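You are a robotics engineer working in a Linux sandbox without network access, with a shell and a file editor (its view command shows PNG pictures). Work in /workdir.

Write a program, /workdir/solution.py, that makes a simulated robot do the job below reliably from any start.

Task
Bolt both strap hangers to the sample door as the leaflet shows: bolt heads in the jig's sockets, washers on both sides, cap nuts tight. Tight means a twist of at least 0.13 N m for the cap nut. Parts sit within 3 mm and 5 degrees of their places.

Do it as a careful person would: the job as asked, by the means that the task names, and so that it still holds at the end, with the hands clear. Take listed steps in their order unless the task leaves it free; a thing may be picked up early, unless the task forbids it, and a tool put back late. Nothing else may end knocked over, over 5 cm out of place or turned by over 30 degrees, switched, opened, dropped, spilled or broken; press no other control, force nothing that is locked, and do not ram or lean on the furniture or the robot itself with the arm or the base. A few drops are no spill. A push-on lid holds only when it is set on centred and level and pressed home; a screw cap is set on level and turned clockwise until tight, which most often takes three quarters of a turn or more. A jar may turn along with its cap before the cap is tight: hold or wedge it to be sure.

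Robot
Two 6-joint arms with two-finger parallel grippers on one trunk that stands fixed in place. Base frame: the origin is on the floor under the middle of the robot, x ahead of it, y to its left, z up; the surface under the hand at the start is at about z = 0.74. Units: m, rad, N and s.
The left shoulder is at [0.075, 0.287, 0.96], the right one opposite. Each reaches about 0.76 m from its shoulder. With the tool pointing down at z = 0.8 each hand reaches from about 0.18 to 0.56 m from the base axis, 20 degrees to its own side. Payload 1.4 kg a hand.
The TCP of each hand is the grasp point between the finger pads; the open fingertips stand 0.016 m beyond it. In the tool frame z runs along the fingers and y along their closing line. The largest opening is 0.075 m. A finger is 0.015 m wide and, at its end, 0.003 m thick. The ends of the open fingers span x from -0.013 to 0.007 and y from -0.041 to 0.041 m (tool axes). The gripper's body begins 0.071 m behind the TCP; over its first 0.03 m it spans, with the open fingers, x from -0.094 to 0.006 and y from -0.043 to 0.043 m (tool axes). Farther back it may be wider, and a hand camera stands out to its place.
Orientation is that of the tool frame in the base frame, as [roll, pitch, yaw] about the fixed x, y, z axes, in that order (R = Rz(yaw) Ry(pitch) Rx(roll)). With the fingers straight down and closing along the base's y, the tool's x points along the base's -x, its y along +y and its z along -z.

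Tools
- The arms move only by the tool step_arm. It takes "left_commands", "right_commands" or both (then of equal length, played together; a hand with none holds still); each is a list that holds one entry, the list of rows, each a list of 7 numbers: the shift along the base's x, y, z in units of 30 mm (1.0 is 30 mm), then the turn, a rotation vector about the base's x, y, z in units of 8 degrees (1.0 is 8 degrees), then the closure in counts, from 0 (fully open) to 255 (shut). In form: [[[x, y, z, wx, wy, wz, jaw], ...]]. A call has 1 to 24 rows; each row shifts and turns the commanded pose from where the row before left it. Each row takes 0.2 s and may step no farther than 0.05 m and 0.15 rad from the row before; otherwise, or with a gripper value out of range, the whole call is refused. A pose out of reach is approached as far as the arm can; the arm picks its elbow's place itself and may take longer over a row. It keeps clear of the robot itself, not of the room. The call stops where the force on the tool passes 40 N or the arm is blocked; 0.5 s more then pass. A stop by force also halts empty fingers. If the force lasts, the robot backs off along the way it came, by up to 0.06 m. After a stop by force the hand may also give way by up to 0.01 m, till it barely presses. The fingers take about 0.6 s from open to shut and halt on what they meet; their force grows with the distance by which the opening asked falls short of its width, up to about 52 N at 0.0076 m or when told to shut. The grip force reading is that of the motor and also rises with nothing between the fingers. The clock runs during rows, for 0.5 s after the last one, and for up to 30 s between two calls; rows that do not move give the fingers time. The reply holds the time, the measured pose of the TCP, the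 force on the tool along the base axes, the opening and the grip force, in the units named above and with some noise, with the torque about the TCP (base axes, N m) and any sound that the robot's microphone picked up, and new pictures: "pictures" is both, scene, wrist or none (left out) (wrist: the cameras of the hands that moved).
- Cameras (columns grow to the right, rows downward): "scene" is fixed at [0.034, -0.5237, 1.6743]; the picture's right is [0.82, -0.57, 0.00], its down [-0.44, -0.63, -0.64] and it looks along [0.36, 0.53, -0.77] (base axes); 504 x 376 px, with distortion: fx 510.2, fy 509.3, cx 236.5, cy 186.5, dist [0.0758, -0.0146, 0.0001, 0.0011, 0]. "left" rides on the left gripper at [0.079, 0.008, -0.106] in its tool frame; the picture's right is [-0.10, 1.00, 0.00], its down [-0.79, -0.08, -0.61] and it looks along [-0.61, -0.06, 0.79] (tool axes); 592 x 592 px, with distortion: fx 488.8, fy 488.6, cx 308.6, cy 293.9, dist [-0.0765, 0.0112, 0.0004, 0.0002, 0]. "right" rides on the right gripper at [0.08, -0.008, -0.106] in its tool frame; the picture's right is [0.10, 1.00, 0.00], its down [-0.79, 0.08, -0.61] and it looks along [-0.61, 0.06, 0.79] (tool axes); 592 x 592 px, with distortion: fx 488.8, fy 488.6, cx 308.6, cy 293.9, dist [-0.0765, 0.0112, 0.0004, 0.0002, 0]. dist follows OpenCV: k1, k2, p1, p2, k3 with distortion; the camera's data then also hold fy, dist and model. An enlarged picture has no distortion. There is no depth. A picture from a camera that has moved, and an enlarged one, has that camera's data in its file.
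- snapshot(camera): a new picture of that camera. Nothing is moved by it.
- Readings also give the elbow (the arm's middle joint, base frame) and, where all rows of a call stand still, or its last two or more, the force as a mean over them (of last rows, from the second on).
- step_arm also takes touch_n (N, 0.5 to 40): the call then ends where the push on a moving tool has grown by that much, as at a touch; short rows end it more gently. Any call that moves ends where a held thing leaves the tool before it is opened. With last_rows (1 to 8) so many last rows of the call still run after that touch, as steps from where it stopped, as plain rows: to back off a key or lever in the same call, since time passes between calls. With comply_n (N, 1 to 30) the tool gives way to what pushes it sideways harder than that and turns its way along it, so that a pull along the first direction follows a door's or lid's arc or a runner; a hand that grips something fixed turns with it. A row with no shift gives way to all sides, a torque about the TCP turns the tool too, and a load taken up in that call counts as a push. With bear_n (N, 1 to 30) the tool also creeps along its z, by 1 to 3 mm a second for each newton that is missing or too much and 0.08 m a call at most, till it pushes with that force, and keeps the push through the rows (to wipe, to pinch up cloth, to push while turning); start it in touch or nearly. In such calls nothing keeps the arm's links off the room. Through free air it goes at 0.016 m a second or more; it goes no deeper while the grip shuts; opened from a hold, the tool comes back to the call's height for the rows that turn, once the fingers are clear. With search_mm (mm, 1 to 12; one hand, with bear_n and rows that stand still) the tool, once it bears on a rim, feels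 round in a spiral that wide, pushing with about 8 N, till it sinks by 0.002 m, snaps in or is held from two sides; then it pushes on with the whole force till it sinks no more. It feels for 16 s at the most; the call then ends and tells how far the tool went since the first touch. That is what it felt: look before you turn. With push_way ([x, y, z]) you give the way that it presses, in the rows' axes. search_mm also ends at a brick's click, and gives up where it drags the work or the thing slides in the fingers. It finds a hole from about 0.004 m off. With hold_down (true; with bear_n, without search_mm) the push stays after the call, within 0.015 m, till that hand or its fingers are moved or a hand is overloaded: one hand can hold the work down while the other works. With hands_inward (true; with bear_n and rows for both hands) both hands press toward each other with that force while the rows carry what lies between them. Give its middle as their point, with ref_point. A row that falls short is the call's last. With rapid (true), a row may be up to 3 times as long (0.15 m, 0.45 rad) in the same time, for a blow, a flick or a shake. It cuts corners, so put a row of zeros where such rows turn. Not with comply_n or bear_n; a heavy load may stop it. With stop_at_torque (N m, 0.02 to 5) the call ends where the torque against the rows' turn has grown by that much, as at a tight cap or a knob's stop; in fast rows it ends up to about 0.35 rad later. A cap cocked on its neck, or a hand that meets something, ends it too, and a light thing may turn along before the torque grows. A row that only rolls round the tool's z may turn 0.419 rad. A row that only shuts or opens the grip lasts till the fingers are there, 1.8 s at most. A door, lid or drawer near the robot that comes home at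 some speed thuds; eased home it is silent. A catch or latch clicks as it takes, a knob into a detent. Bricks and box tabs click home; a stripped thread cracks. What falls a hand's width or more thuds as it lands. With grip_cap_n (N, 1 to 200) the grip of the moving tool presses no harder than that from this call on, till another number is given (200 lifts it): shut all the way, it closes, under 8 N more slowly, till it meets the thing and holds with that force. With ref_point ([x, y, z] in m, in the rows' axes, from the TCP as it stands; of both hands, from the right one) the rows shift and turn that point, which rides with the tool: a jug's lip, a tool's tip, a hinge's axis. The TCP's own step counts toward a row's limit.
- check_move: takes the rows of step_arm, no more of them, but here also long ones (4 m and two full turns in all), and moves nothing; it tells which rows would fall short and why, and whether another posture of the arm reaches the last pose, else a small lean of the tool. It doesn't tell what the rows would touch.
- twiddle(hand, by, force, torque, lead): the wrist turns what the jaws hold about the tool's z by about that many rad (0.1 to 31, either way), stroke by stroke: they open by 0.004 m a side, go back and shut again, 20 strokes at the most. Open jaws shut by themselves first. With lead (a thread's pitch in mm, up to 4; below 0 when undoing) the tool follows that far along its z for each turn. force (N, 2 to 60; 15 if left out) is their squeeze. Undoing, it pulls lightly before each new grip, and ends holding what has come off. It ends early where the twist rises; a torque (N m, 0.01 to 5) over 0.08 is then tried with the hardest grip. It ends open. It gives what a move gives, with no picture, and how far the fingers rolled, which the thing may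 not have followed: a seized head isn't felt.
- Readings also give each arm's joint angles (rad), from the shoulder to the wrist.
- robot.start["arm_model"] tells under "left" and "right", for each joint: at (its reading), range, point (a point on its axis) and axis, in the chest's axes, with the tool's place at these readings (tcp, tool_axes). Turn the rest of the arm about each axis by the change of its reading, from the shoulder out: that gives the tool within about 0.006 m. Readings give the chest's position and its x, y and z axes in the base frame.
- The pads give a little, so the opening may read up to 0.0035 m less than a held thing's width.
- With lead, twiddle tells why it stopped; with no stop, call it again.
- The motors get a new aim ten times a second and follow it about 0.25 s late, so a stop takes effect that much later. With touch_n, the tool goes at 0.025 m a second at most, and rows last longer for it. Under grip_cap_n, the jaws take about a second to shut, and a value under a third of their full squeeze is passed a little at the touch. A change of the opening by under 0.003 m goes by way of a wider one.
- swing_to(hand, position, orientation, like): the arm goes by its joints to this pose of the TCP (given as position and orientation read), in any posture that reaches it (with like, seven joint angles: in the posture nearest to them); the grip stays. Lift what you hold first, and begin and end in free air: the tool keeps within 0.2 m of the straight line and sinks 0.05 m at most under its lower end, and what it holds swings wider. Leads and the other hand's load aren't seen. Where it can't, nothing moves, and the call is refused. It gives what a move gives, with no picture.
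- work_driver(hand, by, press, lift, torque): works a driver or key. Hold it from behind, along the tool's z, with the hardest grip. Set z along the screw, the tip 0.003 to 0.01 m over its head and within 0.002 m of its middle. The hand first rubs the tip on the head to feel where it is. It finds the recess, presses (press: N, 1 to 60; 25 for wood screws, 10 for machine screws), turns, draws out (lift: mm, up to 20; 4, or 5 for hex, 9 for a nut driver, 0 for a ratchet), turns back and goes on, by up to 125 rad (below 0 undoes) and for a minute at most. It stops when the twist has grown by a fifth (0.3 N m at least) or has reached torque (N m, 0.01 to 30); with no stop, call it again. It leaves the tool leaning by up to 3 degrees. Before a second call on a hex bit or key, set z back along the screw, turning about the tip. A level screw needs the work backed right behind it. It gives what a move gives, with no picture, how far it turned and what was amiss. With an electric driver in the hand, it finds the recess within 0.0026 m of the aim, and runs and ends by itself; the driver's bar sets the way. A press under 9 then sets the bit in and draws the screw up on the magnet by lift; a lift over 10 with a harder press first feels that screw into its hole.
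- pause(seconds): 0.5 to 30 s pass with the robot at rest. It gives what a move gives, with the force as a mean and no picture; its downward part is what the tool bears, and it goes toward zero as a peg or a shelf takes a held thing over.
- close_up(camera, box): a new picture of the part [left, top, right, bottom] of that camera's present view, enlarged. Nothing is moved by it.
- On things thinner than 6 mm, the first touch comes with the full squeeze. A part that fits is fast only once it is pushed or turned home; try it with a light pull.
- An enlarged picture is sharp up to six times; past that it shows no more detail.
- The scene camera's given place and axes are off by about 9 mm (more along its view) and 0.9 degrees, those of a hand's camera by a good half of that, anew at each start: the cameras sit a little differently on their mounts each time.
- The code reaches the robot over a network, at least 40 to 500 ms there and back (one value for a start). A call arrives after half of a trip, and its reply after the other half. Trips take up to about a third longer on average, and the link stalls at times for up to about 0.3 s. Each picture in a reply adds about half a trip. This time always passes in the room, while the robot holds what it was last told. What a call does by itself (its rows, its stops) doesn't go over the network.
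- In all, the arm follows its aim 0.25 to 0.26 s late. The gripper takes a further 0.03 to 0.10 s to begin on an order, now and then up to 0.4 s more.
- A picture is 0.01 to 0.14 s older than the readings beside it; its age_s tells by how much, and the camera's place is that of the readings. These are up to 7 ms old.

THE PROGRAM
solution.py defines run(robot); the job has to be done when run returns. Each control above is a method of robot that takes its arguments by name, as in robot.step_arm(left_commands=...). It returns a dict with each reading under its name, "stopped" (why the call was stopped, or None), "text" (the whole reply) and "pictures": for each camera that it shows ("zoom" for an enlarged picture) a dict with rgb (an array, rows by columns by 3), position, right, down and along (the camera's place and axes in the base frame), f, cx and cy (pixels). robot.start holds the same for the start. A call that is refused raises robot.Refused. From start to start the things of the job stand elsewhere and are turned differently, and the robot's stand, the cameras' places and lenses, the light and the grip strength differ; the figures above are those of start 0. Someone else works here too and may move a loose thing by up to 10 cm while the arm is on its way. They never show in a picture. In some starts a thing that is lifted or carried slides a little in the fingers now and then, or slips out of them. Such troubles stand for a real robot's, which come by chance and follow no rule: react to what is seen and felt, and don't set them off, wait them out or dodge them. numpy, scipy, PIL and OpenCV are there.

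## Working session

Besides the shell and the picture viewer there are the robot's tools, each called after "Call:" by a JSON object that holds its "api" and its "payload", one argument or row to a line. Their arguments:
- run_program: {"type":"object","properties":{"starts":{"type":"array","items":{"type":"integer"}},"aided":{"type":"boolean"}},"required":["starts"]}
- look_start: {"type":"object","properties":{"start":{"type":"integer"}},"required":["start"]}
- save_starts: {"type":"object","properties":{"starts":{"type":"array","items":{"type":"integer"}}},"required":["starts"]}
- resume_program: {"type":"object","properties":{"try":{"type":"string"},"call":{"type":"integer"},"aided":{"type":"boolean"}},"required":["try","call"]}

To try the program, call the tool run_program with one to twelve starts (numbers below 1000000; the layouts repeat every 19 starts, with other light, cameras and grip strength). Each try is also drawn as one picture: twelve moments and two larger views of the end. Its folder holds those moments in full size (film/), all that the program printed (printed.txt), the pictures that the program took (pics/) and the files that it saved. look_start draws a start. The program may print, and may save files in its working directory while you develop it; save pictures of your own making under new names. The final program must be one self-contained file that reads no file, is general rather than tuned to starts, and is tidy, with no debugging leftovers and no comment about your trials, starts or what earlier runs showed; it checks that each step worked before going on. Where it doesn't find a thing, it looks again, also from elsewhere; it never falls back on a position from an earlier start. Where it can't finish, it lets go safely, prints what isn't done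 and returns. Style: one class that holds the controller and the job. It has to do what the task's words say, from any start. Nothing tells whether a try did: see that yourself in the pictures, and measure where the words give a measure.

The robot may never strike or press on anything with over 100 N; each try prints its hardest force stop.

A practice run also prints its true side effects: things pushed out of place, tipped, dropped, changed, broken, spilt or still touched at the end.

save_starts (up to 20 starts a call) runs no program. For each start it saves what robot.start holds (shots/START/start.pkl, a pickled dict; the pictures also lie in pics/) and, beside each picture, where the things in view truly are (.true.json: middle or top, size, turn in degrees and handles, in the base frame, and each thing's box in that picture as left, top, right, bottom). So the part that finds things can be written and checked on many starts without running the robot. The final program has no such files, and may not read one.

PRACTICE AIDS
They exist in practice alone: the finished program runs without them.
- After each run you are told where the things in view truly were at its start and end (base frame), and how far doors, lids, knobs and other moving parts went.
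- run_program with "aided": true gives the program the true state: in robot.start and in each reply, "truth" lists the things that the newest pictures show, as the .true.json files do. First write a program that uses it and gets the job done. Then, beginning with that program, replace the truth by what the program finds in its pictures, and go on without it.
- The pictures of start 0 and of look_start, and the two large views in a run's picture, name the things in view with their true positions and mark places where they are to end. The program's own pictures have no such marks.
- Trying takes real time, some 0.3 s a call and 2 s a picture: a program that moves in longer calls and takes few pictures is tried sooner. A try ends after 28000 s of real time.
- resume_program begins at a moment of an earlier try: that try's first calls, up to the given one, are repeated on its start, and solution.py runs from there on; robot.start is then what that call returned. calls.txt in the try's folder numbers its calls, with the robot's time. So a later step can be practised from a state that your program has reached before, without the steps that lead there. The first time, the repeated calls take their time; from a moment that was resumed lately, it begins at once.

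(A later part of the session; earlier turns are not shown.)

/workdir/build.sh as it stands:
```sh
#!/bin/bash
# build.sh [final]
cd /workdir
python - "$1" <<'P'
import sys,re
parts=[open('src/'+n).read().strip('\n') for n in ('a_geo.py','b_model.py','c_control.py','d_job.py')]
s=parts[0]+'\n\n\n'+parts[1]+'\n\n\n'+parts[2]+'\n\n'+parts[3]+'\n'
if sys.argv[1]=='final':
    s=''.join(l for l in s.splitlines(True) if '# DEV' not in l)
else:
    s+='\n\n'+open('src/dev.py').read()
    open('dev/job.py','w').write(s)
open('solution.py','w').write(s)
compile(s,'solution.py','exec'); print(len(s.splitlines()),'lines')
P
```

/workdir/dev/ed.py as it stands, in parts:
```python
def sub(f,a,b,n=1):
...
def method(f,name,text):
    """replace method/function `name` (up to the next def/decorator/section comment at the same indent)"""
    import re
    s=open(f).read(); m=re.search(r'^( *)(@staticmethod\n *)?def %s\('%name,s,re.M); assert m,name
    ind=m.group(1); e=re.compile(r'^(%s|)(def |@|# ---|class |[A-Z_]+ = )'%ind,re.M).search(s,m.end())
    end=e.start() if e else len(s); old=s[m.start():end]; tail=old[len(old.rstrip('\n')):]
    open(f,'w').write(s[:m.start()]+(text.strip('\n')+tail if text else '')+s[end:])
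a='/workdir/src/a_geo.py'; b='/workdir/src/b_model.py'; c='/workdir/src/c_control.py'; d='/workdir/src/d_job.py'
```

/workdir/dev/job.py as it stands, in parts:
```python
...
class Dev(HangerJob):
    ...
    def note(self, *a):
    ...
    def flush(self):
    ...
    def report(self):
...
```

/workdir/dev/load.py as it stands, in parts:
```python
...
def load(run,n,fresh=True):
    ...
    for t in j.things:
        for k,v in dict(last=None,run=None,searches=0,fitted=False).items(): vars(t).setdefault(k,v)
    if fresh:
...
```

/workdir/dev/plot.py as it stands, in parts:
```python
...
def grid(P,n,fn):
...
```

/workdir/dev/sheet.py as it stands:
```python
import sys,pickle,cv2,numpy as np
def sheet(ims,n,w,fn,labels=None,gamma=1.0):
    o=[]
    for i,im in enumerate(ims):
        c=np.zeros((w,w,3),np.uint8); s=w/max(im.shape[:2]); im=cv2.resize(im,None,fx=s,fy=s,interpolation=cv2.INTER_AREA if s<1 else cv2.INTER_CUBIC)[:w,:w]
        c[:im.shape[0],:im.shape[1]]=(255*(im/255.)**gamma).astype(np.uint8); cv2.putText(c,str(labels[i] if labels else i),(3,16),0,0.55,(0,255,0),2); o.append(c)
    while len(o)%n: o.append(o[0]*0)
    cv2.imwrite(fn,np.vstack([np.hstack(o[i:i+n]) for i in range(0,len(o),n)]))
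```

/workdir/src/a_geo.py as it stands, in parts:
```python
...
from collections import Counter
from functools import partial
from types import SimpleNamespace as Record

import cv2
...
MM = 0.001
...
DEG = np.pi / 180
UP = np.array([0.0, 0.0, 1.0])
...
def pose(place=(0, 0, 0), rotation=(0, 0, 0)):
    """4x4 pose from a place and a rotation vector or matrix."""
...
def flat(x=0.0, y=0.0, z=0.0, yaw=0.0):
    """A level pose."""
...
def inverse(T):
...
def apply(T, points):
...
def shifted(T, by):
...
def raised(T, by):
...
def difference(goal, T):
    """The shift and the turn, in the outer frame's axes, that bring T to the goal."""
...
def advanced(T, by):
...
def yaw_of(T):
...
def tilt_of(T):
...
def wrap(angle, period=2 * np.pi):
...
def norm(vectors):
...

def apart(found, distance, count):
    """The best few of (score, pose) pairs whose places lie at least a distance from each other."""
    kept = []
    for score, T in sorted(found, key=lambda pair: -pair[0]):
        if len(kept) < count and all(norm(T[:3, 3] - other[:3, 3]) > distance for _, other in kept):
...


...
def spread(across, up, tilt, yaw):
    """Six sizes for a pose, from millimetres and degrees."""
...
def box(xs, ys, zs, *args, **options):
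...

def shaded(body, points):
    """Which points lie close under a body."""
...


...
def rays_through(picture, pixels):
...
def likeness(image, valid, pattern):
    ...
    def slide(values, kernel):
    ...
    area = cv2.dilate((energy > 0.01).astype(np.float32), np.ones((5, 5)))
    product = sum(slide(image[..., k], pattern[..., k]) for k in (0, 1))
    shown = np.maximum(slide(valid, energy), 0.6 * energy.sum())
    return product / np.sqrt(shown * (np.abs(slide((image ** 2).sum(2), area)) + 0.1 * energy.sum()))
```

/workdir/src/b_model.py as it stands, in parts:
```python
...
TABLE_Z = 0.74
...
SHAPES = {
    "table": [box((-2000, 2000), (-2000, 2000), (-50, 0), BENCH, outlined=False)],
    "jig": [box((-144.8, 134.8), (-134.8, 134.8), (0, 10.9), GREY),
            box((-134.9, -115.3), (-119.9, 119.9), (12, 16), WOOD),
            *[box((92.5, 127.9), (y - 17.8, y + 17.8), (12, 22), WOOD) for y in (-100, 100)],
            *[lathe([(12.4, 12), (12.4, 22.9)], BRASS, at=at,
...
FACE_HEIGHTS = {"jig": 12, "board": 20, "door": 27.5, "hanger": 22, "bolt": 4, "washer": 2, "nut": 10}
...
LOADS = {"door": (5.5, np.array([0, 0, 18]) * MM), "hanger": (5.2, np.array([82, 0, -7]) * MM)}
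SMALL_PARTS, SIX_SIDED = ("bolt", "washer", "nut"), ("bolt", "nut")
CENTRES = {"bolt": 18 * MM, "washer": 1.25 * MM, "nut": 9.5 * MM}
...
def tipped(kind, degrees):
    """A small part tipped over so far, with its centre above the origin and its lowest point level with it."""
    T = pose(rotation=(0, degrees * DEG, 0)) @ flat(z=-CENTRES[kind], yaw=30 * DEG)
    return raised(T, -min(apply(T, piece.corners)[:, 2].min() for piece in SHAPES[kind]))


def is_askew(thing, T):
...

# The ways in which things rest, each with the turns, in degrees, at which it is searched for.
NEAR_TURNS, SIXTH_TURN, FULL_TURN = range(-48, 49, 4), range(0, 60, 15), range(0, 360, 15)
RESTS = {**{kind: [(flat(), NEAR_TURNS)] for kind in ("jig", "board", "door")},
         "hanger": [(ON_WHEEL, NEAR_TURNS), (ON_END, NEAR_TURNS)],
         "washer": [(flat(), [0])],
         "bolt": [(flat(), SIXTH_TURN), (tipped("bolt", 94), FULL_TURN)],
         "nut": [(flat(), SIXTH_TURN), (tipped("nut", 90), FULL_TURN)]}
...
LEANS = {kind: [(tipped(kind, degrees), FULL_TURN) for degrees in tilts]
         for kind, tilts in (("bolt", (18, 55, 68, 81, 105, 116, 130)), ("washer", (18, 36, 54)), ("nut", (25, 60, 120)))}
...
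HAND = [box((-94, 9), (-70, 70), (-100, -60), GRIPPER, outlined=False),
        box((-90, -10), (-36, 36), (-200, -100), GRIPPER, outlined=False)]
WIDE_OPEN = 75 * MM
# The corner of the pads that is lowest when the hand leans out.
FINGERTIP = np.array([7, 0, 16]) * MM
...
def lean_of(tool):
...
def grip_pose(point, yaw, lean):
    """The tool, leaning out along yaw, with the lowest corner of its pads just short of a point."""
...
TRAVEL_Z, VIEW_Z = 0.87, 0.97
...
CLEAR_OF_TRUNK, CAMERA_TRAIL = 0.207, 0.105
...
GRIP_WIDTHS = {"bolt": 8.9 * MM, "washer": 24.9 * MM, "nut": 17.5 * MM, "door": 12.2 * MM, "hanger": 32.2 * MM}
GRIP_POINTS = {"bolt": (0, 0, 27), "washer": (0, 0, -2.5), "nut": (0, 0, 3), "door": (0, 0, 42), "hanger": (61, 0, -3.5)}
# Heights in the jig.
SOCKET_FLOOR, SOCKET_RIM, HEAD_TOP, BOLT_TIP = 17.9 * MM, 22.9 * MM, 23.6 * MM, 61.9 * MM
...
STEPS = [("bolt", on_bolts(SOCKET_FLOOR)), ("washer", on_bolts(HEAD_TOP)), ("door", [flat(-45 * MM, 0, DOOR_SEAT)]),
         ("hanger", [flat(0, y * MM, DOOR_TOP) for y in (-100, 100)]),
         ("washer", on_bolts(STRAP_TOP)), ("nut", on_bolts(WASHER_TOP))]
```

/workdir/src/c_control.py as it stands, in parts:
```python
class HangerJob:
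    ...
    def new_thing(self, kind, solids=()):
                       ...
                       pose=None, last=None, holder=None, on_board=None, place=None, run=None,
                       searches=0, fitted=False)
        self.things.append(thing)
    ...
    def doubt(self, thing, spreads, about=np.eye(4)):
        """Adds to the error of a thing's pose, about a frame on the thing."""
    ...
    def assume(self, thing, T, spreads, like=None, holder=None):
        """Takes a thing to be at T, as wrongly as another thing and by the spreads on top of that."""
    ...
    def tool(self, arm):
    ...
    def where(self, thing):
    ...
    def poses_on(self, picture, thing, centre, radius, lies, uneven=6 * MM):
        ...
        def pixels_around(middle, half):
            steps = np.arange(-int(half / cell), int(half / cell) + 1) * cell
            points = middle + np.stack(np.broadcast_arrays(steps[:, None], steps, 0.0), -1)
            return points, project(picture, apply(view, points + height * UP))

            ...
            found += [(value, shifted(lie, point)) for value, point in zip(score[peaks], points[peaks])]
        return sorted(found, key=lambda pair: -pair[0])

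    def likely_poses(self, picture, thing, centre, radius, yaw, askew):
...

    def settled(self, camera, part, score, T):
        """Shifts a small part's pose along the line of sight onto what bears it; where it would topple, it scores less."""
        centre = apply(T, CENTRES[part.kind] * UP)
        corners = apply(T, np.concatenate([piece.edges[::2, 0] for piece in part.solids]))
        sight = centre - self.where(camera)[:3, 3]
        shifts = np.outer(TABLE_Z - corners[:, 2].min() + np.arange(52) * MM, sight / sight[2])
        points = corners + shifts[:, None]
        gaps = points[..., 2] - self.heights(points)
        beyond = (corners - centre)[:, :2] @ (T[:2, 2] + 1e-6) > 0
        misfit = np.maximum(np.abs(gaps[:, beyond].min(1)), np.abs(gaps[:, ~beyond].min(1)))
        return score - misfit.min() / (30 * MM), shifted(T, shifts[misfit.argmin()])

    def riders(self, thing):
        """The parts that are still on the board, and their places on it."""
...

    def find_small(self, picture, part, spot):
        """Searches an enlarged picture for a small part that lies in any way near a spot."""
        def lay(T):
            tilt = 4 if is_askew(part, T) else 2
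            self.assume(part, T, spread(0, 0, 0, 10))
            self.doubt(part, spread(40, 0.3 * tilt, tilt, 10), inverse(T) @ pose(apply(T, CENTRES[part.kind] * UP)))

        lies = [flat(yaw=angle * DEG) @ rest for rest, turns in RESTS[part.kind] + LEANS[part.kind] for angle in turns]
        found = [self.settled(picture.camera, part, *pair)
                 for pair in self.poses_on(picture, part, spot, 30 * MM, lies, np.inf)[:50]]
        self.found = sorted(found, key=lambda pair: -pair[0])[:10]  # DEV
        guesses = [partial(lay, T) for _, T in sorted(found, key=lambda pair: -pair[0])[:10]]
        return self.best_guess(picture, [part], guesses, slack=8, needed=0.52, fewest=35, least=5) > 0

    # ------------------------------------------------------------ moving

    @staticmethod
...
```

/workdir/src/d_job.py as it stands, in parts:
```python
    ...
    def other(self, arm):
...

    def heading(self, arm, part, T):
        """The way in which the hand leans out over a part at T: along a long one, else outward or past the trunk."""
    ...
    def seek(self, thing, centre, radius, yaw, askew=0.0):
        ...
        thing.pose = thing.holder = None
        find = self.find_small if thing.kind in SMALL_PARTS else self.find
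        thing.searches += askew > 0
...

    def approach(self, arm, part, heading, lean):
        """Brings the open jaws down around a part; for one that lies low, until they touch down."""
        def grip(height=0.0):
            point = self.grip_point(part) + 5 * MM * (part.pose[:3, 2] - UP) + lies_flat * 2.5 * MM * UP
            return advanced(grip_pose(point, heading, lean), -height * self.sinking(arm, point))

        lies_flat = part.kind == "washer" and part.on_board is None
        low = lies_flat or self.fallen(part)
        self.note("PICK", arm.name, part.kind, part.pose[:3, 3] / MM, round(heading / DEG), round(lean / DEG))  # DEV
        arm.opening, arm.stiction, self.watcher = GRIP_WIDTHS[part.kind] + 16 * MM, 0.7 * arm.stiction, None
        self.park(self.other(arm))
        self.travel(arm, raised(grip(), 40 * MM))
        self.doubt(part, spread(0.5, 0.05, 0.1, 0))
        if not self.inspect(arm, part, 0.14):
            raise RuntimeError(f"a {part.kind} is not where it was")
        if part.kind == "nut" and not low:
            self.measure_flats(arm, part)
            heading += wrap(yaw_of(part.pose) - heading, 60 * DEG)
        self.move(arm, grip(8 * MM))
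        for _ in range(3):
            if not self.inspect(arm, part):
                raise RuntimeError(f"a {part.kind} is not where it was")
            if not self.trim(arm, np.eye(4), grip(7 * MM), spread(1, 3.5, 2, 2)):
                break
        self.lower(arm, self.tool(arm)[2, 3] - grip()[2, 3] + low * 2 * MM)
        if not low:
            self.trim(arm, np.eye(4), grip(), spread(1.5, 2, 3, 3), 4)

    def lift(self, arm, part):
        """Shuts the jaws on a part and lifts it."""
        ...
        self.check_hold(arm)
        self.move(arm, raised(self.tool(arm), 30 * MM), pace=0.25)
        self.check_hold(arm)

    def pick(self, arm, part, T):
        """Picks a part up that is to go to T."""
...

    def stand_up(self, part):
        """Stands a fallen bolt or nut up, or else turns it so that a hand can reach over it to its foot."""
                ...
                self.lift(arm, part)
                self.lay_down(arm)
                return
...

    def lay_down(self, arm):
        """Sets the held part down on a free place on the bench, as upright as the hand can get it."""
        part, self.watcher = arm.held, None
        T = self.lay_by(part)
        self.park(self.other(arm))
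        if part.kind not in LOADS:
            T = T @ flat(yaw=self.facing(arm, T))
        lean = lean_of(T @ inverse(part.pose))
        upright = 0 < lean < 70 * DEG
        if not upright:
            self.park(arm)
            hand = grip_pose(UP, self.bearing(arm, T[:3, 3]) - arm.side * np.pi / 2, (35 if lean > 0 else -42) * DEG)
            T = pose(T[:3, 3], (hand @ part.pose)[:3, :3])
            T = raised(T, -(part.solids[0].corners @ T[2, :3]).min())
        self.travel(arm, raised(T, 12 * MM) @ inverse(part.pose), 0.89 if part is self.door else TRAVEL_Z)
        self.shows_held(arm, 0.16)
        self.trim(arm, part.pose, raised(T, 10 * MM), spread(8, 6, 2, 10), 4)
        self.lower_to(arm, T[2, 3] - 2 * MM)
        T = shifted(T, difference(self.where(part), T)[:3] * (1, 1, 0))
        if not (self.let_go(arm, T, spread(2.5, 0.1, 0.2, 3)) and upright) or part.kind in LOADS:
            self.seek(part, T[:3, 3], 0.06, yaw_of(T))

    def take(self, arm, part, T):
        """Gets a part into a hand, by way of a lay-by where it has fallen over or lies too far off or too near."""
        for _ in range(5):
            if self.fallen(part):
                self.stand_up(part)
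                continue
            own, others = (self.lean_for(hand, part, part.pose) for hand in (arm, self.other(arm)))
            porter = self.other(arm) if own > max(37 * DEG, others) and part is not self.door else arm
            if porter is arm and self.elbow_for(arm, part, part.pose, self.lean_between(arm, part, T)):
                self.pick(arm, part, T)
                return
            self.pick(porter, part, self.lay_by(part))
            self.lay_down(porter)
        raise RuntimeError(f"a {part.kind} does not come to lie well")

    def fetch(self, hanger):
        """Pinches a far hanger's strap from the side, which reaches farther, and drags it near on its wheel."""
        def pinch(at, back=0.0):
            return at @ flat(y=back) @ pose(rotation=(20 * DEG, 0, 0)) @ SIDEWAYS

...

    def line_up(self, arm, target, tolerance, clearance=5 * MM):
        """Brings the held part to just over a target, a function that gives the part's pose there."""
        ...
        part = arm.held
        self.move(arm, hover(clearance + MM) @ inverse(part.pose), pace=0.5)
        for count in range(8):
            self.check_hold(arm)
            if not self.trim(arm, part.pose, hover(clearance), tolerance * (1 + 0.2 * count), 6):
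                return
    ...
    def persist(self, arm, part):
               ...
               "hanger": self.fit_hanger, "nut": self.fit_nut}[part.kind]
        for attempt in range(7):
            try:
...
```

View /workdir/tmp/a.png

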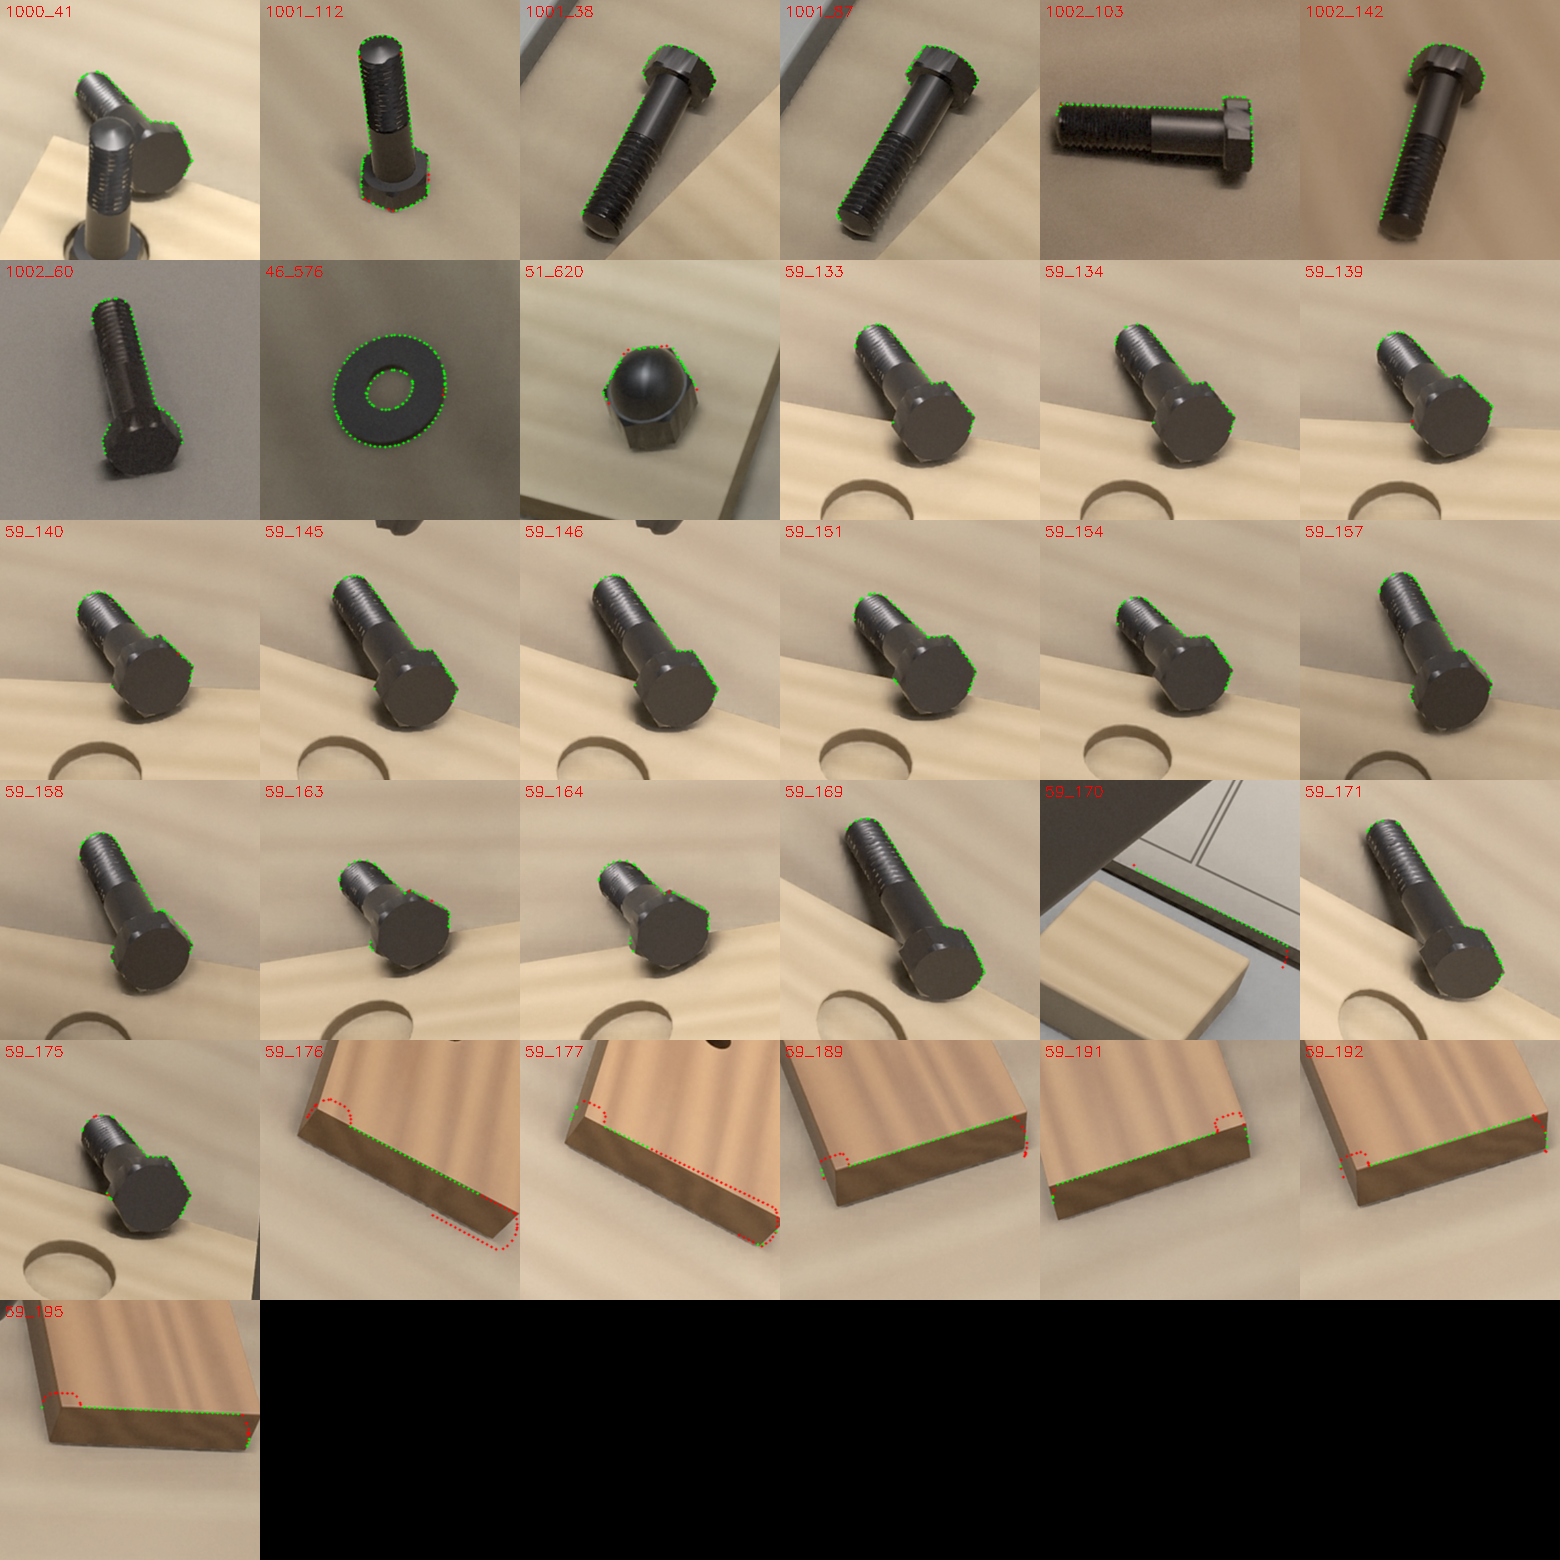

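```bash
cd /workdir; cat > tmp/e2.py <<'P'
import sys; sys.path.insert(0,'dev')
from ed import *
sub(a,'from functools import partial\n','from functools import partial\nfrom itertools import product\n')
sub(a,'''    product = sum(slide(image[..., k], pattern[..., k]) for k in (0, 1))''','''    overlap = sum(slide(image[..., k], pattern[..., k]) for k in (0, 1))''')
sub(a,'    return product / np.sqrt(','    return overlap / np.sqrt(')
sub(a,'''def apart(found, distance, count):''','''def grid(middle, half, cell):
    """A level square of points around a middle."""
    steps = np.arange(-int(half / cell), int(half / cell) + 1) * cell
    return middle + np.stack(np.broadcast_arrays(steps[:, None], steps, 0.0), -1)


def ranked(found):
    """Tuples that begin with a score, the best first."""
    return sorted(found, key=lambda entry: -entry[0])


def apart(found, distance, count):''')
sub(a,'    for score, T in sorted(found, key=lambda pair: -pair[0]):','    for score, T in ranked(found):')
sub(c,'''            steps = np.arange(-int(half / cell), int(half / cell) + 1) * cell
            points = middle + np.stack(np.broadcast_arrays(steps[:, None], steps, 0.0), -1)
''','''            points = grid(middle, half, cell)
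''')
sub(c,'        return sorted(found, key=lambda pair: -pair[0])\n','        return ranked(found)\n')
sub(c,'searches=0, fitted=False)','searches=0, tries=[], fitted=False)')
method(c,'settled','''
    def settled(self, camera, part, score, T):
        """Shifts a small part's pose along the line of sight onto what bears it; if it would topple, it scores less."""
        centre = apply(T, CENTRES[part.kind] * UP)
        corners = apply(T, np.concatenate([piece.edges[::2, 0] for piece in part.solids]))
        sight = centre - self.where(camera)[:3, 3]
        shifts = np.outer(TABLE_Z - corners[:, 2].min() + np.arange(52) * MM, sight / sight[2])
        points = corners + shifts[:, None]
        gaps = points[..., 2] - self.heights(points)
        along = (corners - centre)[:, :2] @ (T[:2, 2] + 1e-6)
        misfit = sum(np.abs(gaps[:, side > 0.4 * side.max()].min(1)) for side in (along, -along))
        return score - misfit.min() / (40 * MM), shifted(T, shifts[misfit.argmin()])
''')
method(c,'find_small','''
    def find_small(self, picture, part, spot):
        """Searches an enlarged picture for a small part that lies near a spot in whatever way."""
        def lay(T):
            tilt = 4 if is_askew(part, T) else 2
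            self.assume(part, T, spread(0, 0, 0, 10))
            self.doubt(part, spread(40, 0.4 * tilt, tilt, 10), inverse(T) @ pose(apply(T, CENTRES[part.kind] * UP)))

        lies = [flat(yaw=angle * DEG) @ rest for rest, turns in RESTS[part.kind] + LEANS[part.kind] for angle in turns]
        found = self.poses_on(picture, part, spot - FACE_HEIGHTS[part.kind] * MM * UP, 30 * MM, lies, np.inf)
        found = ranked(self.settled(picture.camera, part, *pair) for pair in found[:50])
        self.found = found[:10]  # DEV
        poses = [T for score, T in found[:10] if score > max(found[0][0] - 0.09, 0.35)]
        guesses = [partial(lay, T) for T in poses]
        return bool(poses) and self.best_guess(picture, [part], guesses, 8, share_to_show(part, poses[0]), 30, 3) > 0
''')
sub(b,'''# The ways in which things rest''','''def share_to_show(part, T):
    """How much of a small part's outline has to show for a find; its shadow is allowed for where it lies askew."""
    return 0.7 if is_askew(part, T) else 0.5


# The ways in which things rest''')
sub(b,'''WIDE_OPEN = 75 * MM
''','''CAMERA_HOUSING = box((9, 105), (-32, 32), (-135, -92))
WIDE_OPEN = 75 * MM
''')
sub(b,'''GRIP_POINTS = ''','''# The jaws come down this much wider.
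JAW_MARGIN = 16 * MM
GRIP_POINTS = ''')
s=open(b).read()
s=s.replace('''# The jaws come down this much wider.
JAW_MARGIN = 16 * MM
''','').replace('# Heights in the jig.','''# By how much the jaws are wider than a thing when they come down around it.
JAW_MARGIN = 16 * MM
# Heights in the jig.''')
open(b,'w').write(s)
method(d,'view','''
    def view(self, point, aslant=0.0):
        """Brings a hand to where its camera looks down at a point, outward or more from the side; gives the camera."""
        arm = self.left if point[1] > 0.05 else self.right
        self.park(self.other(arm))
        arm.opening, outward = WIDE_OPEN, self.bearing(arm, point)
        way = flat(yaw=outward + (aslant if outward > 0 else -aslant))[:2, 0]
        place = np.clip(point[:2] - 0.15 * way, (0.25, -0.4), (0.48, 0.38))
        sight = point[:2] - place + CAMERA_TRAIL * way
        lean = np.interp(norm(sight), (0.1, 0.25), (-8, 10)) * DEG
        self.travel(arm, grip_pose((*place, VIEW_Z), np.arctan2(sight[1], sight[0]), lean))
        return arm.camera

    def make_out(self, picture, part, *region):
        """Like find, for a small part: each likely spot is enlarged, and what is found has to show from a side too."""
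        arm = picture.camera.holder
        viewpoint, centre = self.tool(arm), flat(z=CENTRES[part.kind])
        for _, T in apart([(score, T @ centre) for score, T in self.likely_poses(picture, part, *region)], 25 * MM, 4):
            enlarged = self.photograph(arm.camera, T[:3, 3], 0.13)
            self.take_bearings(enlarged)
            if self.find_small(enlarged, part, T[:3, 3]):
                self.note("SIGHTED", part.pose[:3, 3] / MM, round(tilt_of(part.pose) / DEG), "%.2f" % self.found[0][0])  # DEV
                for aslant in (45 * DEG, -30 * DEG):
                    if self.inspect(self.view(T[:3, 3], aslant).holder, part, 0.13, share_to_show(part, part.pose)):
                        return True
                part.pose = None
                self.park(self.other(arm))
                self.travel(arm, viewpoint)
        return False
''')
sub(d,'find = self.find_small if thing','find = self.make_out if thing')
method(d,'inspect','''
    def inspect(self, arm, part, width=0.075, needed=0.4):
        picture = self.portray(arm, part, width)
        self.take_bearings(picture, [part])
        return self.match(picture, [part], needed=needed)
''')
method(d,'approach','''
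    def approach(self, arm, part, heading, lean):
        """Brings the open jaws down around a part; for one that lies low, until they touch down."""
        def grip(height=0.0):
            point = self.pinch_point(part)
            return advanced(grip_pose(point, heading, lean), -height * self.sinking(arm, point))

        low = self.lies_flat(part) or tilt_of(part.pose) > 45 * DEG
        self.note("PICK", arm.name, part.kind, part.pose[:3, 3] / MM, round(heading / DEG), round(lean / DEG))  # DEV
        arm.opening, arm.stiction, self.watcher = GRIP_WIDTHS[part.kind] + JAW_MARGIN, 0.7 * arm.stiction, None
        self.park(self.other(arm))
        self.travel(arm, raised(grip(), 40 * MM))
        self.doubt(part, spread(0.5, 0.05, 0.1, 0))
        if not self.inspect(arm, part, 0.14):
            raise RuntimeError(f"a {part.kind} is not where it was")
        if part.kind == "nut" and not is_askew(part, part.pose):
            self.measure_flats(arm, part)
            heading += wrap(yaw_of(part.pose) - heading, 60 * DEG)
        part.tries.append(grip())
        self.move(arm, grip(8 * MM))
        for _ in range(3):
            if not self.inspect(arm, part):
                raise RuntimeError(f"a {part.kind} is not where it was")
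            if not self.trim(arm, np.eye(4), grip(7 * MM), spread(1, 3.5, 2, 2)):
                break
        self.lower(arm, self.tool(arm)[2, 3] - grip()[2, 3] + low * 2 * MM)
        if not low:
            self.trim(arm, np.eye(4), grip(), spread(1.5, 2, 3, 3), 4)
''')
sub(d,'''        self.move(arm, raised(self.tool(arm), 30 * MM), pace=0.25)
        self.check_hold(arm)
''','''        self.move(arm, raised(self.tool(arm), 30 * MM), pace=0.25)
        self.check_hold(arm)
        part.tries = []
''')
sub(d,'''    def heading(self, arm, part, T):''','''    @staticmethod
    def lies_flat(part):
        return part.kind == "washer" and part.on_board is None

    def pinch_point(self, part):
        """The grip point on a part as it lies: under the axis of a fallen one, and no lower than a flat washer."""
        return self.grip_point(part) + 5 * MM * (part.pose[:3, 2] - UP) + self.lies_flat(part) * 2.5 * MM * UP

    def obstacles(self, part):
        """Points on and in all that rises around a part."""
        points = grid(self.pinch_point(part) + 3 * MM * UP, 0.17, 2.5 * MM).reshape(-1, 3)
        rise = self.heights(points, without=part) - points[:, 2]
        return np.concatenate([(points + np.outer(share * rise, UP))[rise > 0] for share in (0, 0.5, 1)])

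    def room(self, part, grip, obstacles):
        """How far the obstacles stay from a hand whose jaws close on a part."""
        points = apply(inverse(grip), obstacles)
        aside = np.abs(points[:, 1]) - GRIP_WIDTHS[part.kind] / 2
        at_finger = np.c_[points[:, 0], aside - np.clip(aside, 0, JAW_MARGIN / 2), points[:, 2]]
        return min(distance(points, [*HAND, CAMERA_HOUSING]), distance(at_finger, self.left.fingers[1].solids))

    def heading(self, arm, part, T):''')
sub(a,'''def shaded(body, points):''','''def distance(points, solids):
    """About how far the nearest of the points is from the solids; less than nothing inside them."""
    return min((points @ piece.planes[:, :3].T + piece.planes[:, 3]).max(1).min(initial=1) for piece in solids)


def shaded(body, points):''')
sub(a,'def distance(points, solids):','def clearance(points, solids):')
sub(d,'min(distance(points, [*HAND, CAMERA_HOUSING]), distance(at_finger','min(clearance(points, [*HAND, CAMERA_HOUSING]), clearance(at_finger')
sub(d,'def line_up(self, arm, target, tolerance, clearance=5 * MM):','def line_up(self, arm, target, tolerance, above=5 * MM):')
sub(d,'hover(clearance + MM)','hover(above + MM)'); sub(d,'hover(clearance)','hover(above)')
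method(d,'fallen','')
method(d,'stand_up','''
    def lies_free(self, arm, part, lean):
        """Tells whether a small part that has left its place has room for the usual grip."""
        heading = self.heading(arm, part, part.pose)
        heading += (part.kind == "nut") * wrap(yaw_of(part.pose) - heading, 60 * DEG)
        room = self.room(part, grip_pose(self.pinch_point(part), heading, lean), self.obstacles(part))
        self.note("ROOM", room / MM)  # DEV
        return room > 4 * MM and len(part.tries) < 2

    def retrieve(self, part):
        """Brings a small part that lies badly to the lay-by, by a grip that has room and has not failed before."""
        point, obstacles, options = self.pinch_point(part), self.obstacles(part), []
        if is_askew(part, part.pose):
            first, step = np.arctan2(-part.pose[1, 2], -part.pose[0, 2]), 180
        else:
            first, step = yaw_of(part.pose), 60 if part.kind == "nut" else 15
        for heading, lean in product(first + np.arange(0, 360, step) * DEG, np.arange(15, 46, 10) * DEG):
            grip = grip_pose(point, heading, lean)
            repeats = sum(norm(difference(grip, tried)[3:]) < 12 * DEG for tried in part.tries)
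            slant = np.arccos(-grip[:3, 2] @ part.pose[:3, 2])
            score = min(self.room(part, grip, obstacles) / MM, 5) - 3 * repeats - slant
            for arm in (self.left, self.right):
                elbow, aside = self.elbow_at(arm, grip), abs(wrap(heading - self.bearing(arm, point)))
                if elbow > 0.6:
                    options.append((score + min(elbow, 1.5) - aside / 2, arm, heading, lean))
        if not options:
            raise LookupError(f"a {part.kind} lies out of reach")
        _, arm, heading, lean = ranked(options)[0]
        self.note("RETRIEVE", "%.1f" % _, "room %.1f" % (self.room(part, grip_pose(point, heading, lean), obstacles) / MM))  # DEV
        self.park(arm)
        self.approach(arm, part, heading, lean)
        self.lift(arm, part)
        self.lay_down(arm)
''')
method(d,'lay_down','''
    def lay_down(self, arm):
        """Sets the held part down on a free place on the bench."""
        part, self.watcher = arm.held, None
        T = self.lay_by(part)
        self.park(self.other(arm))
        if part.kind not in LOADS:
            T = T @ flat(yaw=self.facing(arm, T))
        upright = part.kind in LOADS or 0 < lean_of(T @ inverse(part.pose)) < 54 * DEG
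        if not upright:
            self.park(arm)
            T = self.next_best(arm, T)
        self.travel(arm, raised(T, 12 * MM) @ inverse(part.pose), 0.89 if part is self.door else TRAVEL_Z)
        self.shows_held(arm, 0.16)
        self.trim(arm, part.pose, raised(T, 10 * MM), spread(8, 6, 2, 10), 4)
        self.lower_to(arm, T[2, 3] - 2 * MM)
        T = shifted(T, difference(self.where(part), T)[:3] * (1, 1, 0))
        if not (self.let_go(arm, T, spread(2.5, 0.1, 0.2, 3)) and upright) or part.kind in LOADS:
            self.seek(part, T[:3, 3], 0.06, yaw_of(T))

    def next_best(self, arm, T):
        """How to set a part down at T that is held aslant: nearly upright, or lying so that it can be stood up next."""
        part = arm.held
        needed = lean_of(T @ inverse(part.pose))
        lean = np.clip(needed, -42 * DEG, 48 * DEG)
        if abs(needed) > 58 * DEG and part.kind in SIX_SIDED:
            lean = np.clip(needed - np.copysign(92 * DEG, needed), 10 * DEG, 45 * DEG)
        sideways = lean < 0 or needed > 58 * DEG
        hand = grip_pose(UP, self.bearing(arm, T[:3, 3]) - sideways * arm.side * np.pi / 2, lean)
        return shifted(grounded(part.solids, pose(rotation=(hand @ part.pose)[:3, :3])), T[:3, 3])
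''')
sub(b,'''    T = pose(rotation=(0, degrees * DEG, 0)) @ flat(z=-CENTRES[kind], yaw=30 * DEG)
    return raised(T, -min(apply(T, piece.corners)[:, 2].min() for piece in SHAPES[kind]))
''','''    return grounded(SHAPES[kind], pose(rotation=(0, degrees * DEG, 0)) @ flat(z=-CENTRES[kind], yaw=30 * DEG))
''')
sub(b,'with its centre above the origin and its lowest point level with it."""','resting with its centre above the origin."""')
sub(a,'''def clearance(points, solids):''','''def grounded(solids, T):
    """A pose raised so that the solids' lowest point is at z = 0."""
    return raised(T, -min(apply(T, piece.corners)[:, 2].min() for piece in solids))


def clearance(points, solids):''')
method(d,'take','''
    def take(self, arm, part, T):
        """Gets a part into a hand, by way of a lay-by where it lies askew, hemmed in, too far off or too near."""
        for count in range(5):
            stray = part.kind in SMALL_PARTS and part.on_board is None
            own, others = (self.lean_for(hand, part, part.pose) for hand in (arm, self.other(arm)))
            porter = self.other(arm) if own > max(37 * DEG, others) and part is not self.door else arm
            if porter is arm and own < np.inf and not is_askew(part, part.pose):
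                lean = self.lean_between(arm, part, T)
                if self.elbow_for(arm, part, part.pose, lean) and (count or not stray or self.lies_free(arm, part, lean)):
                    self.pick(arm, part, T)
                    return
            if stray:
                self.retrieve(part)
            else:
                self.pick(porter, part, self.lay_by(part))
                self.lay_down(porter)
        raise RuntimeError(f"a {part.kind} does not come to lie well")
''')
sub(d,'for attempt in range(7):','for attempt in range(10):')
sub('dev/load.py','searches=0,fitted=False)','searches=0,fitted=False,tries=[])')
P
python tmp/e2.py; ./build.sh; grep -n "FOUND\|SETBACK\|PICK" runs/020_start58/log.txt | tail -22 | cut -c1-150; grep -h "FOUND" runs/02*/log.txt runs/018*/log.txt | grep -v "hanger\|door" | wc -l;  grep "FOUND" runs/020*/log.txt runs/018_start[45]*/log.txt runs/017*/log.txt| grep -v "hanger\|door\|start59\|start58" | cut -c1-120
```

```text
2060 lines
676:492 737s PICK right washer [ 466.34 -220.49  760.92] 11 24
727:531 790s PICK right washer [ 457.59 -173.21  760.93] 18 15
755:551 825s PICK left washer [339.86  35.   740.4 ] -43 27
759:554 835s SETBACK a washer is not where it was
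769:563 849s FOUND washer [394.97 115.46 739.78] tilt 0
770:563 849s PICK left washer [394.97 115.46 739.78] -29 27
817:604 919s SETBACK a washer is not in the hand
826:613 933s FOUND washer [392.93 115.76 739.88] tilt 0
827:613 933s PICK left washer [392.93 115.76 739.88] -29 27
833:617 947s SETBACK the left arm was stopped: stopped in row 3 (left hand): the force on the tool passed its limit at 40 N (the readings are from aft
841:625 958s FOUND washer [393.21 115.52 739.57] tilt 0
842:625 958s PICK left washer [393.21 115.52 739.57] -29 27
888:665 1025s SETBACK a washer is not in the hand
896:673 1035s FOUND washer [392.78 115.74 739.94] tilt 0
897:673 1035s PICK left washer [392.78 115.74 739.94] -29 27
902:676 1043s SETBACK the left arm was stopped: stopped in row 5 (left hand): the force on the tool passed its limit at 40 N (the readings are from af
910:684 1055s FOUND washer [392.95 115.78 740.61] tilt 0
911:684 1055s PICK left washer [392.95 115.78 740.61] -29 27
916:687 1064s SETBACK the left arm was stopped: stopped in row 3 (left hand): the force on the tool passed its limit at 40 N (the readings are from af
924:695 1076s FOUND washer [392.62 115.54 739.81] tilt 0
925:695 1076s PICK left washer [392.62 115.54 739.81] -29 27
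930:698 1083s SETBACK the left arm was stopped: stopped in row 4 (left hand): the force on the tool passed its limit at 40 N (the readings are from af
34
runs/020_start56/log.txt:36 70s FOUND bolt [ 537.95 -309.87  746.17] tilt 0
runs/020_start56/log.txt:637 1063s FOUND nut [ 383.52 -259.72  751.6 ] tilt 1
runs/020_start57/log.txt:608 931s FOUND washer [340.89 100.2  740.45] tilt 0
runs/020_start61/log.txt:246 369s FOUND washer [ 454.88 -156.41  760.61] tilt 2
runs/020_start62/log.txt:585 864s FOUND washer [323.43  48.92 740.46] tilt 0
runs/020_start69/log.txt:576 860s FOUND washer [342.22  30.44 740.1 ] tilt 1
runs/018_start46/log.txt:576 1070s FOUND washer [240.99   1.85 740.16] tilt 0
runs/018_start51/log.txt:607 934s FOUND nut [ 307.04 -249.42  751.55] tilt 1
runs/018_start51/log.txt:620 964s FOUND nut [ 307.53 -249.97  751.74] tilt 2
runs/018_start51/log.txt:633 998s FOUND nut [ 307.65 -249.77  750.92] tilt 1
runs/018_start51/log.txt:646 1037s FOUND nut [ 307.03 -249.75  752.  ] tilt 1
runs/018_start51/log.txt:659 1074s FOUND nut [ 307.46 -249.63  751.43] tilt 0
runs/018_start51/log.txt:672 1110s FOUND nut [ 307.43 -249.53  751.41] tilt 1
```

```bash
cd /workdir; cat > tmp/t2.py <<'P'
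import sys; sys.path.insert(0,'dev')
from load import *
from multiprocessing import Pool
class Stop(Exception): pass
def one(a):
    run,n,kind=a
    j,p=load(run,n)
    c=[t for t in j.things if t.kind==kind and t.pose is None]
    if not c or p.focal[0]<1000: return None
    part=c[0]; part.tries=[]
    j.take_bearings(p)
    cam=j.where(p.camera); ray=cam[:3,:3]@rays_through(p,np.array([p.size/2]))[0]
    at=cam[:3,3]+ray*(0.752-cam[2,3])/ray[2]
    res=[]
    m=j.match
    def match(pic,g,*a):
        pic.weights=np.zeros(1); t0=tilt_of(part.pose)/DEG; z0=part.pose[2,3]
        s=m(pic,g,*a); 
        if s>0: res.append('%.0f/%d/%.2f t%.0f>%.0f'%(s,len(pic.weights),pic.weights.mean(),t0,tilt_of(part.pose)/DEG))
        return s
    j.match=match
    t=time.time()
    ok=j.find_small(p,part,at); out=[]
    if ok:
        j.note=lambda *a: out.append(' '.join(map(str,a))[:24]); j.park=lambda a:0
        def ap(arm,part,h,l): out.append((arm.name,round(wrap(h)/DEG),round(l/DEG))); raise Stop
        j.approach=ap
        j.lies_free(j.left if part.pose[1,3]>-.05 else j.right,part,20*DEG)
        try: j.retrieve(part)
        except (Stop,LookupError) as e: pass
    return run,n,kind,ok,'%.0fs'%(time.time()-t),'%.2f'%j.found[0][0] if j.found else '-',None if part.pose is None else (part.pose[:3,3].round(3)/MM,round(tilt_of(part.pose)/DEG)),res[:3],out
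jobs=[('020_start59',n,'bolt') for n in (133,145,163,170,176,189,191)]
jobs+=[('018_start46',576,'washer'),('018_start1000',41,'bolt'),('018_start1001',38,'bolt'),('018_start1002',60,'bolt'),('018_start1002',103,'bolt'),('018_start51',620,'nut'),('020_start56',36,'bolt'),('020_start56',637,'nut'),('020_start57',608,'washer'),('020_start61',246,'washer'),('020_start69',576,'washer'),('020_start58',563,'washer')]
with Pool(2) as P:
    for r in P.imap(one,jobs):
        if r: print(*r,flush=True)
P
time python tmp/t2.py
```

```text
020_start59 133 bolt True 27s 0.50 (array([ 518., -182.,  760.]), 113) ['8/40/0.90 t116>114', '10/49/0.90 t105>113', '8/40/0.90 t105>113'] ['ROOM 11.612330645451092', 'RETRIEVE 3.7 room 6.3', ('right', 39, 15)]
020_start59 145 bolt True 27s 0.52 (array([ 516., -182.,  762.]), 114) ['9/46/0.90 t116>114', '9/45/0.90 t116>114', '9/43/0.90 t105>113'] ['ROOM 10.580761451020388', 'RETRIEVE 3.7 room 5.0', ('right', 39, 15)]
020_start59 163 bolt True 28s 0.57 (array([ 519., -181.,  758.]), 113) ['6/38/0.85 t105>113', '5/36/0.83 t105>113'] ['ROOM 11.662234947792845', 'RETRIEVE 3.9 room 5.0', ('right', 39, 25)]
020_start59 170 bolt False 24s 0.32 None [] []
020_start59 176 bolt False 20s 0.29 None [] []
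020_start59 189 bolt False 20s 0.40 None [] []
020_start59 191 bolt False 21s 0.39 None [] []
018_start46 576 washer True 6s 0.81 (array([241.,   2., 740.]), 0) ['42/107/0.89 t0>0'] ['ROOM 113.45361013715832', 'RETRIEVE 6.1 room 93.2', ('right', 74, 15)]
018_start1000 41 bolt True 26s 0.61 (array([ 588., -157.,  762.]), 115) ['7/41/0.87 t116>115', '7/39/0.89 t105>114'] ['ROOM 7.115015827145583', 'RETRIEVE -1.6 room 0.3', ('right', 42, 25)]
018_start1001 38 bolt True 27s 0.79 (array([ 522., -115.,  747.]), 93) ['10/49/0.90 t94>93'] ['ROOM -2.254732630843893', 'RETRIEVE -2.0 room -2.3', ('right', 1, 35)]
018_start1002 60 bolt True 23s 0.76 (array([497.,  87., 759.]), 94) ['10/49/0.90 t94>94'] ['ROOM 40.691035545841885', 'RETRIEVE 4.3 room 43.7', ('left', -19, 25)]
018_start1002 103 bolt True 20s 0.76 (array([280., 220., 748.]), 95) ['9/57/0.87 t94>95'] ['ROOM 39.457021344599106', 'RETRIEVE 4.6 room 18.6', ('left', -106, 35)]
018_start51 620 nut True 12s 0.80 (array([ 307., -250.,  752.]), 1) ['8/70/0.61 t0>3', '8/71/0.62 t0>3', '9/70/0.63 t0>3'] ['ROOM 16.15493324072249', 'RETRIEVE 6.0 room 14.6', ('right', 36, 15)]
020_start56 36 bolt True 25s 0.76 (array([ 530., -309.,  752.]), 3) ['18/91/0.70 t0>3', '19/93/0.70 t0>3', '16/102/0.65 t0>3'] ['ROOM 25.28088965757846', 'RETRIEVE 5.9 room 25.3', ('right', 6, 25)]
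020_start56 637 nut True 11s 0.81 (array([ 383., -260.,  752.]), 1) ['14/73/0.69 t0>1', '13/72/0.68 t0>0', '14/73/0.69 t0>1'] ['ROOM 4.87676509759935', 'RETRIEVE 5.9 room 9.9', ('right', -30, 15)]
020_start57 608 washer True 6s 0.87 (array([341., 101., 740.]), 0) ['38/100/0.88 t0>0'] ['ROOM 32.334205282357914', 'RETRIEVE 6.2 room 28.2', ('left', -32, 15)]
020_start61 246 washer True 6s 0.59 (array([ 458., -155.,  756.]), 4) ['8/39/0.91 t18>4', '8/40/0.90 t18>4', '8/40/0.90 t18>5'] ['ROOM 3.055132448805658', 'RETRIEVE 4.6 room 3.4', ('right', 31, 15)]
020_start69 576 washer True 5s 0.86 (array([342.,  31., 740.]), 0) ['37/102/0.87 t0>0'] ['ROOM 22.384090555334467', 'RETRIEVE 6.2 room 18.4', ('right', 53, 15)]
020_start58 563 washer True 5s 0.73 (array([395., 115., 740.]), 0) ['37/91/0.90 t0>0'] ['ROOM -6.140707844947689', 'RETRIEVE 5.6 room 7.3', ('left', 5, 35)]
real	2m54.349s
user	5m10.023s
sys	0m30.169s
```

```bash
cd /workdir; cat > tmp/e3.py <<'P'
import sys; sys.path.insert(0,'dev')
from ed import *
sub(c,'''        corners = apply(T, np.concatenate([piece.edges[::2, 0] for piece in part.solids]))
''','''        corners = np.concatenate([piece.edges[::3, 0] for piece in part.solids])
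        corners = apply(T, np.r_[corners, corners[::2] * (0.6, 0.6, 1)])
''')
sub(c,'''            tilt = 4 if is_askew(part, T) else 2
            self.assume(part, T, spread(0, 0, 0, 10))
            self.doubt(part, spread(40, 0.4 * tilt, tilt, 10), inverse(T) @ pose(apply(T, CENTRES[part.kind] * UP)))
''','''            self.assume(part, T, spread(0, 0, 0, 10))
            self.doubt(part, spread(40, 2.5, 4 if is_askew(part, T) else 2, 10),
                       inverse(T) @ pose(apply(T, CENTRES[part.kind] * UP)))
''')
sub(b,'''# By how much the jaws are wider than a thing when they come down around it.
JAW_MARGIN = 16 * MM''','''# By how much the jaws are wider than a thing when they come down around it: as a rule, and where room is short.
JAW_MARGIN, SMALL_MARGIN = 16 * MM, 10 * MM''')
sub(d,'def room(self, part, grip, obstacles):','def room(self, part, grip, obstacles, margin=JAW_MARGIN):')
sub(d,'np.clip(aside, 0, JAW_MARGIN / 2)','np.clip(aside, 0, margin / 2)')
sub(d,'def approach(self, arm, part, heading, lean):','def approach(self, arm, part, heading, lean, margin=JAW_MARGIN):')
sub(d,'GRIP_WIDTHS[part.kind] + JAW_MARGIN,','GRIP_WIDTHS[part.kind] + margin,')
sub(d,'min(self.room(part, grip, obstacles) / MM, 5)','min(self.room(part, grip, obstacles, SMALL_MARGIN) / MM, 6)')
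sub(d,'lean), obstacles) / MM))  # DEV','lean), obstacles, SMALL_MARGIN) / MM))  # DEV')
sub(d,'''        self.approach(arm, part, heading, lean)
        self.lift(arm, part)
        self.lay_down(arm)''','''        self.approach(arm, part, heading, lean, SMALL_MARGIN)
        self.lift(arm, part)
        self.lay_down(arm)''')
P
python tmp/e3.py
cat > src/scenario.py <<'P'
def scenario(job, start):
    if start < 1000:
        return job.work()
    # practice of the recovery: the hand opens on the way
    job.survey(); job.flush(); job.report()
    rng = np.random.default_rng(start)
    todo = {}
    carry = job.carry
    def dropping(arm, T, *a, **k):
        how = todo.pop(arm.held.kind, None)
        if how:
            here, goal = job.tool(arm), T @ inverse(arm.held.pose)
            if how == 'mid':
                mid = advanced(here, difference(goal, here) * rng.uniform(.35, .8)); mid[2, 3] = TRAVEL_Z - .04 * (arm.held.kind == 'nut')
                job.travel(arm, mid @ pose(rotation=(0, rng.uniform(-.5, .5), 0)))
            elif how == 'lift':
                job.move(arm, shifted(here, np.r_[rng.uniform(-4, 10), rng.uniform(-6, 6), 0] * MM) @ pose(rotation=(0, rng.uniform(-.3, .3), 0)))
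            elif how == 'edge':
                at = apply(job.jig.pose, np.array([-145 - (rng.uniform(15, 22) if start % 2 else rng.uniform(3, 8)), rng.uniform(-60, 60), 17]) * MM)
                job.travel(arm, shifted(goal, at - T[:3, 3]))
            elif how == 'side':
                at = apply(job.jig.pose, np.array([-200, rng.uniform(-60, 60), 22]) * MM)
                job.travel(arm, grip_pose(at, job.bearing(arm, at) - arm.side * 1.4, -40 * DEG))
            job.note('DROP', arm.held.kind, how, job.where(arm.held)[:3, 3] / MM)
            job.set_jaws(arm, .05)
            arm.held.pose, arm.held.holder = job.where(arm.held), None
            arm.held = None
            raise RuntimeError('dropped for practice')
        return carry(arm, T, *a, **k)
    job.carry = dropping
    for kind, step in (('bolt', 0), ('washer', 1), ('nut', 5)):
        todo[kind] = {'bolt': 'lift', 'washer': 'edge' if start % 4 else 'mid', 'nut': ('side', 'mid', 'lift')[start % 3]}[kind]
        if kind == 'washer':
            for t in job.things:
                if t.kind == 'bolt' and t.place is None: t.place = flat(9, 9)
        arm, part = job.assign(kind, STEPS[step][1][start % 4])
        try:
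            if kind == 'nut':
                def fit_nut(arm, nut):
                    job.take(arm, nut, job.seat(nut))
                    job.carry(arm, job.seat(nut, BOLT_TIP + .025, job.facing(arm, job.seat(nut))))
                    job.lay_down(arm); job.in_place = lambda p: True
                job.fit_nut = fit_nut
            job.persist(arm, part)
            job.note('DONE', kind)
        except (LookupError, RuntimeError) as e:
            job.note('GAVE UP', e); print('gave up', e)
            job.empty_hands()
            if kind == 'bolt': return
            if part.pose is None: job.assume(part, job.seat(part), spread(1, 1, 1, 1))
P
./build.sh; sed -i 's/^jobs=.*/jobs=[]/; s/^jobs+=.*/jobs=[("020_start56",36,"bolt"),("020_start61",246,"washer"),("018_start1001",38,"bolt"),("020_start59",163,"bolt")]/' tmp/t2.py; python tmp/t2.py
```

```text
2061 lines
multiprocessing.pool.RemoteTraceback: 
"""
Traceback (most recent call last):
  File "/workdir/tmp/t2.py", line 29, in one
    try: j.retrieve(part)
         ~~~~~~~~~~^^^^^^
  File "/workdir/dev/job.py", line 1444, in retrieve
    self.approach(arm, part, heading, lean, SMALL_MARGIN)
    ~~~~~~~~~~~~~^^^^^^^^^^^^^^^^^^^^^^^^^^^^^^^^^^^^^^^^
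TypeError: one.<locals>.ap() takes 4 positional arguments but 5 were given
"""

The above exception was the direct cause of the following exception:

Traceback (most recent call last):
  File "/workdir/tmp/t2.py", line 35, in <module>
    for r in P.imap(one,jobs):
             ~~~~~~^^^^^^^^^^
TypeError: one.<locals>.ap() takes 4 positional arguments but 5 were given
```

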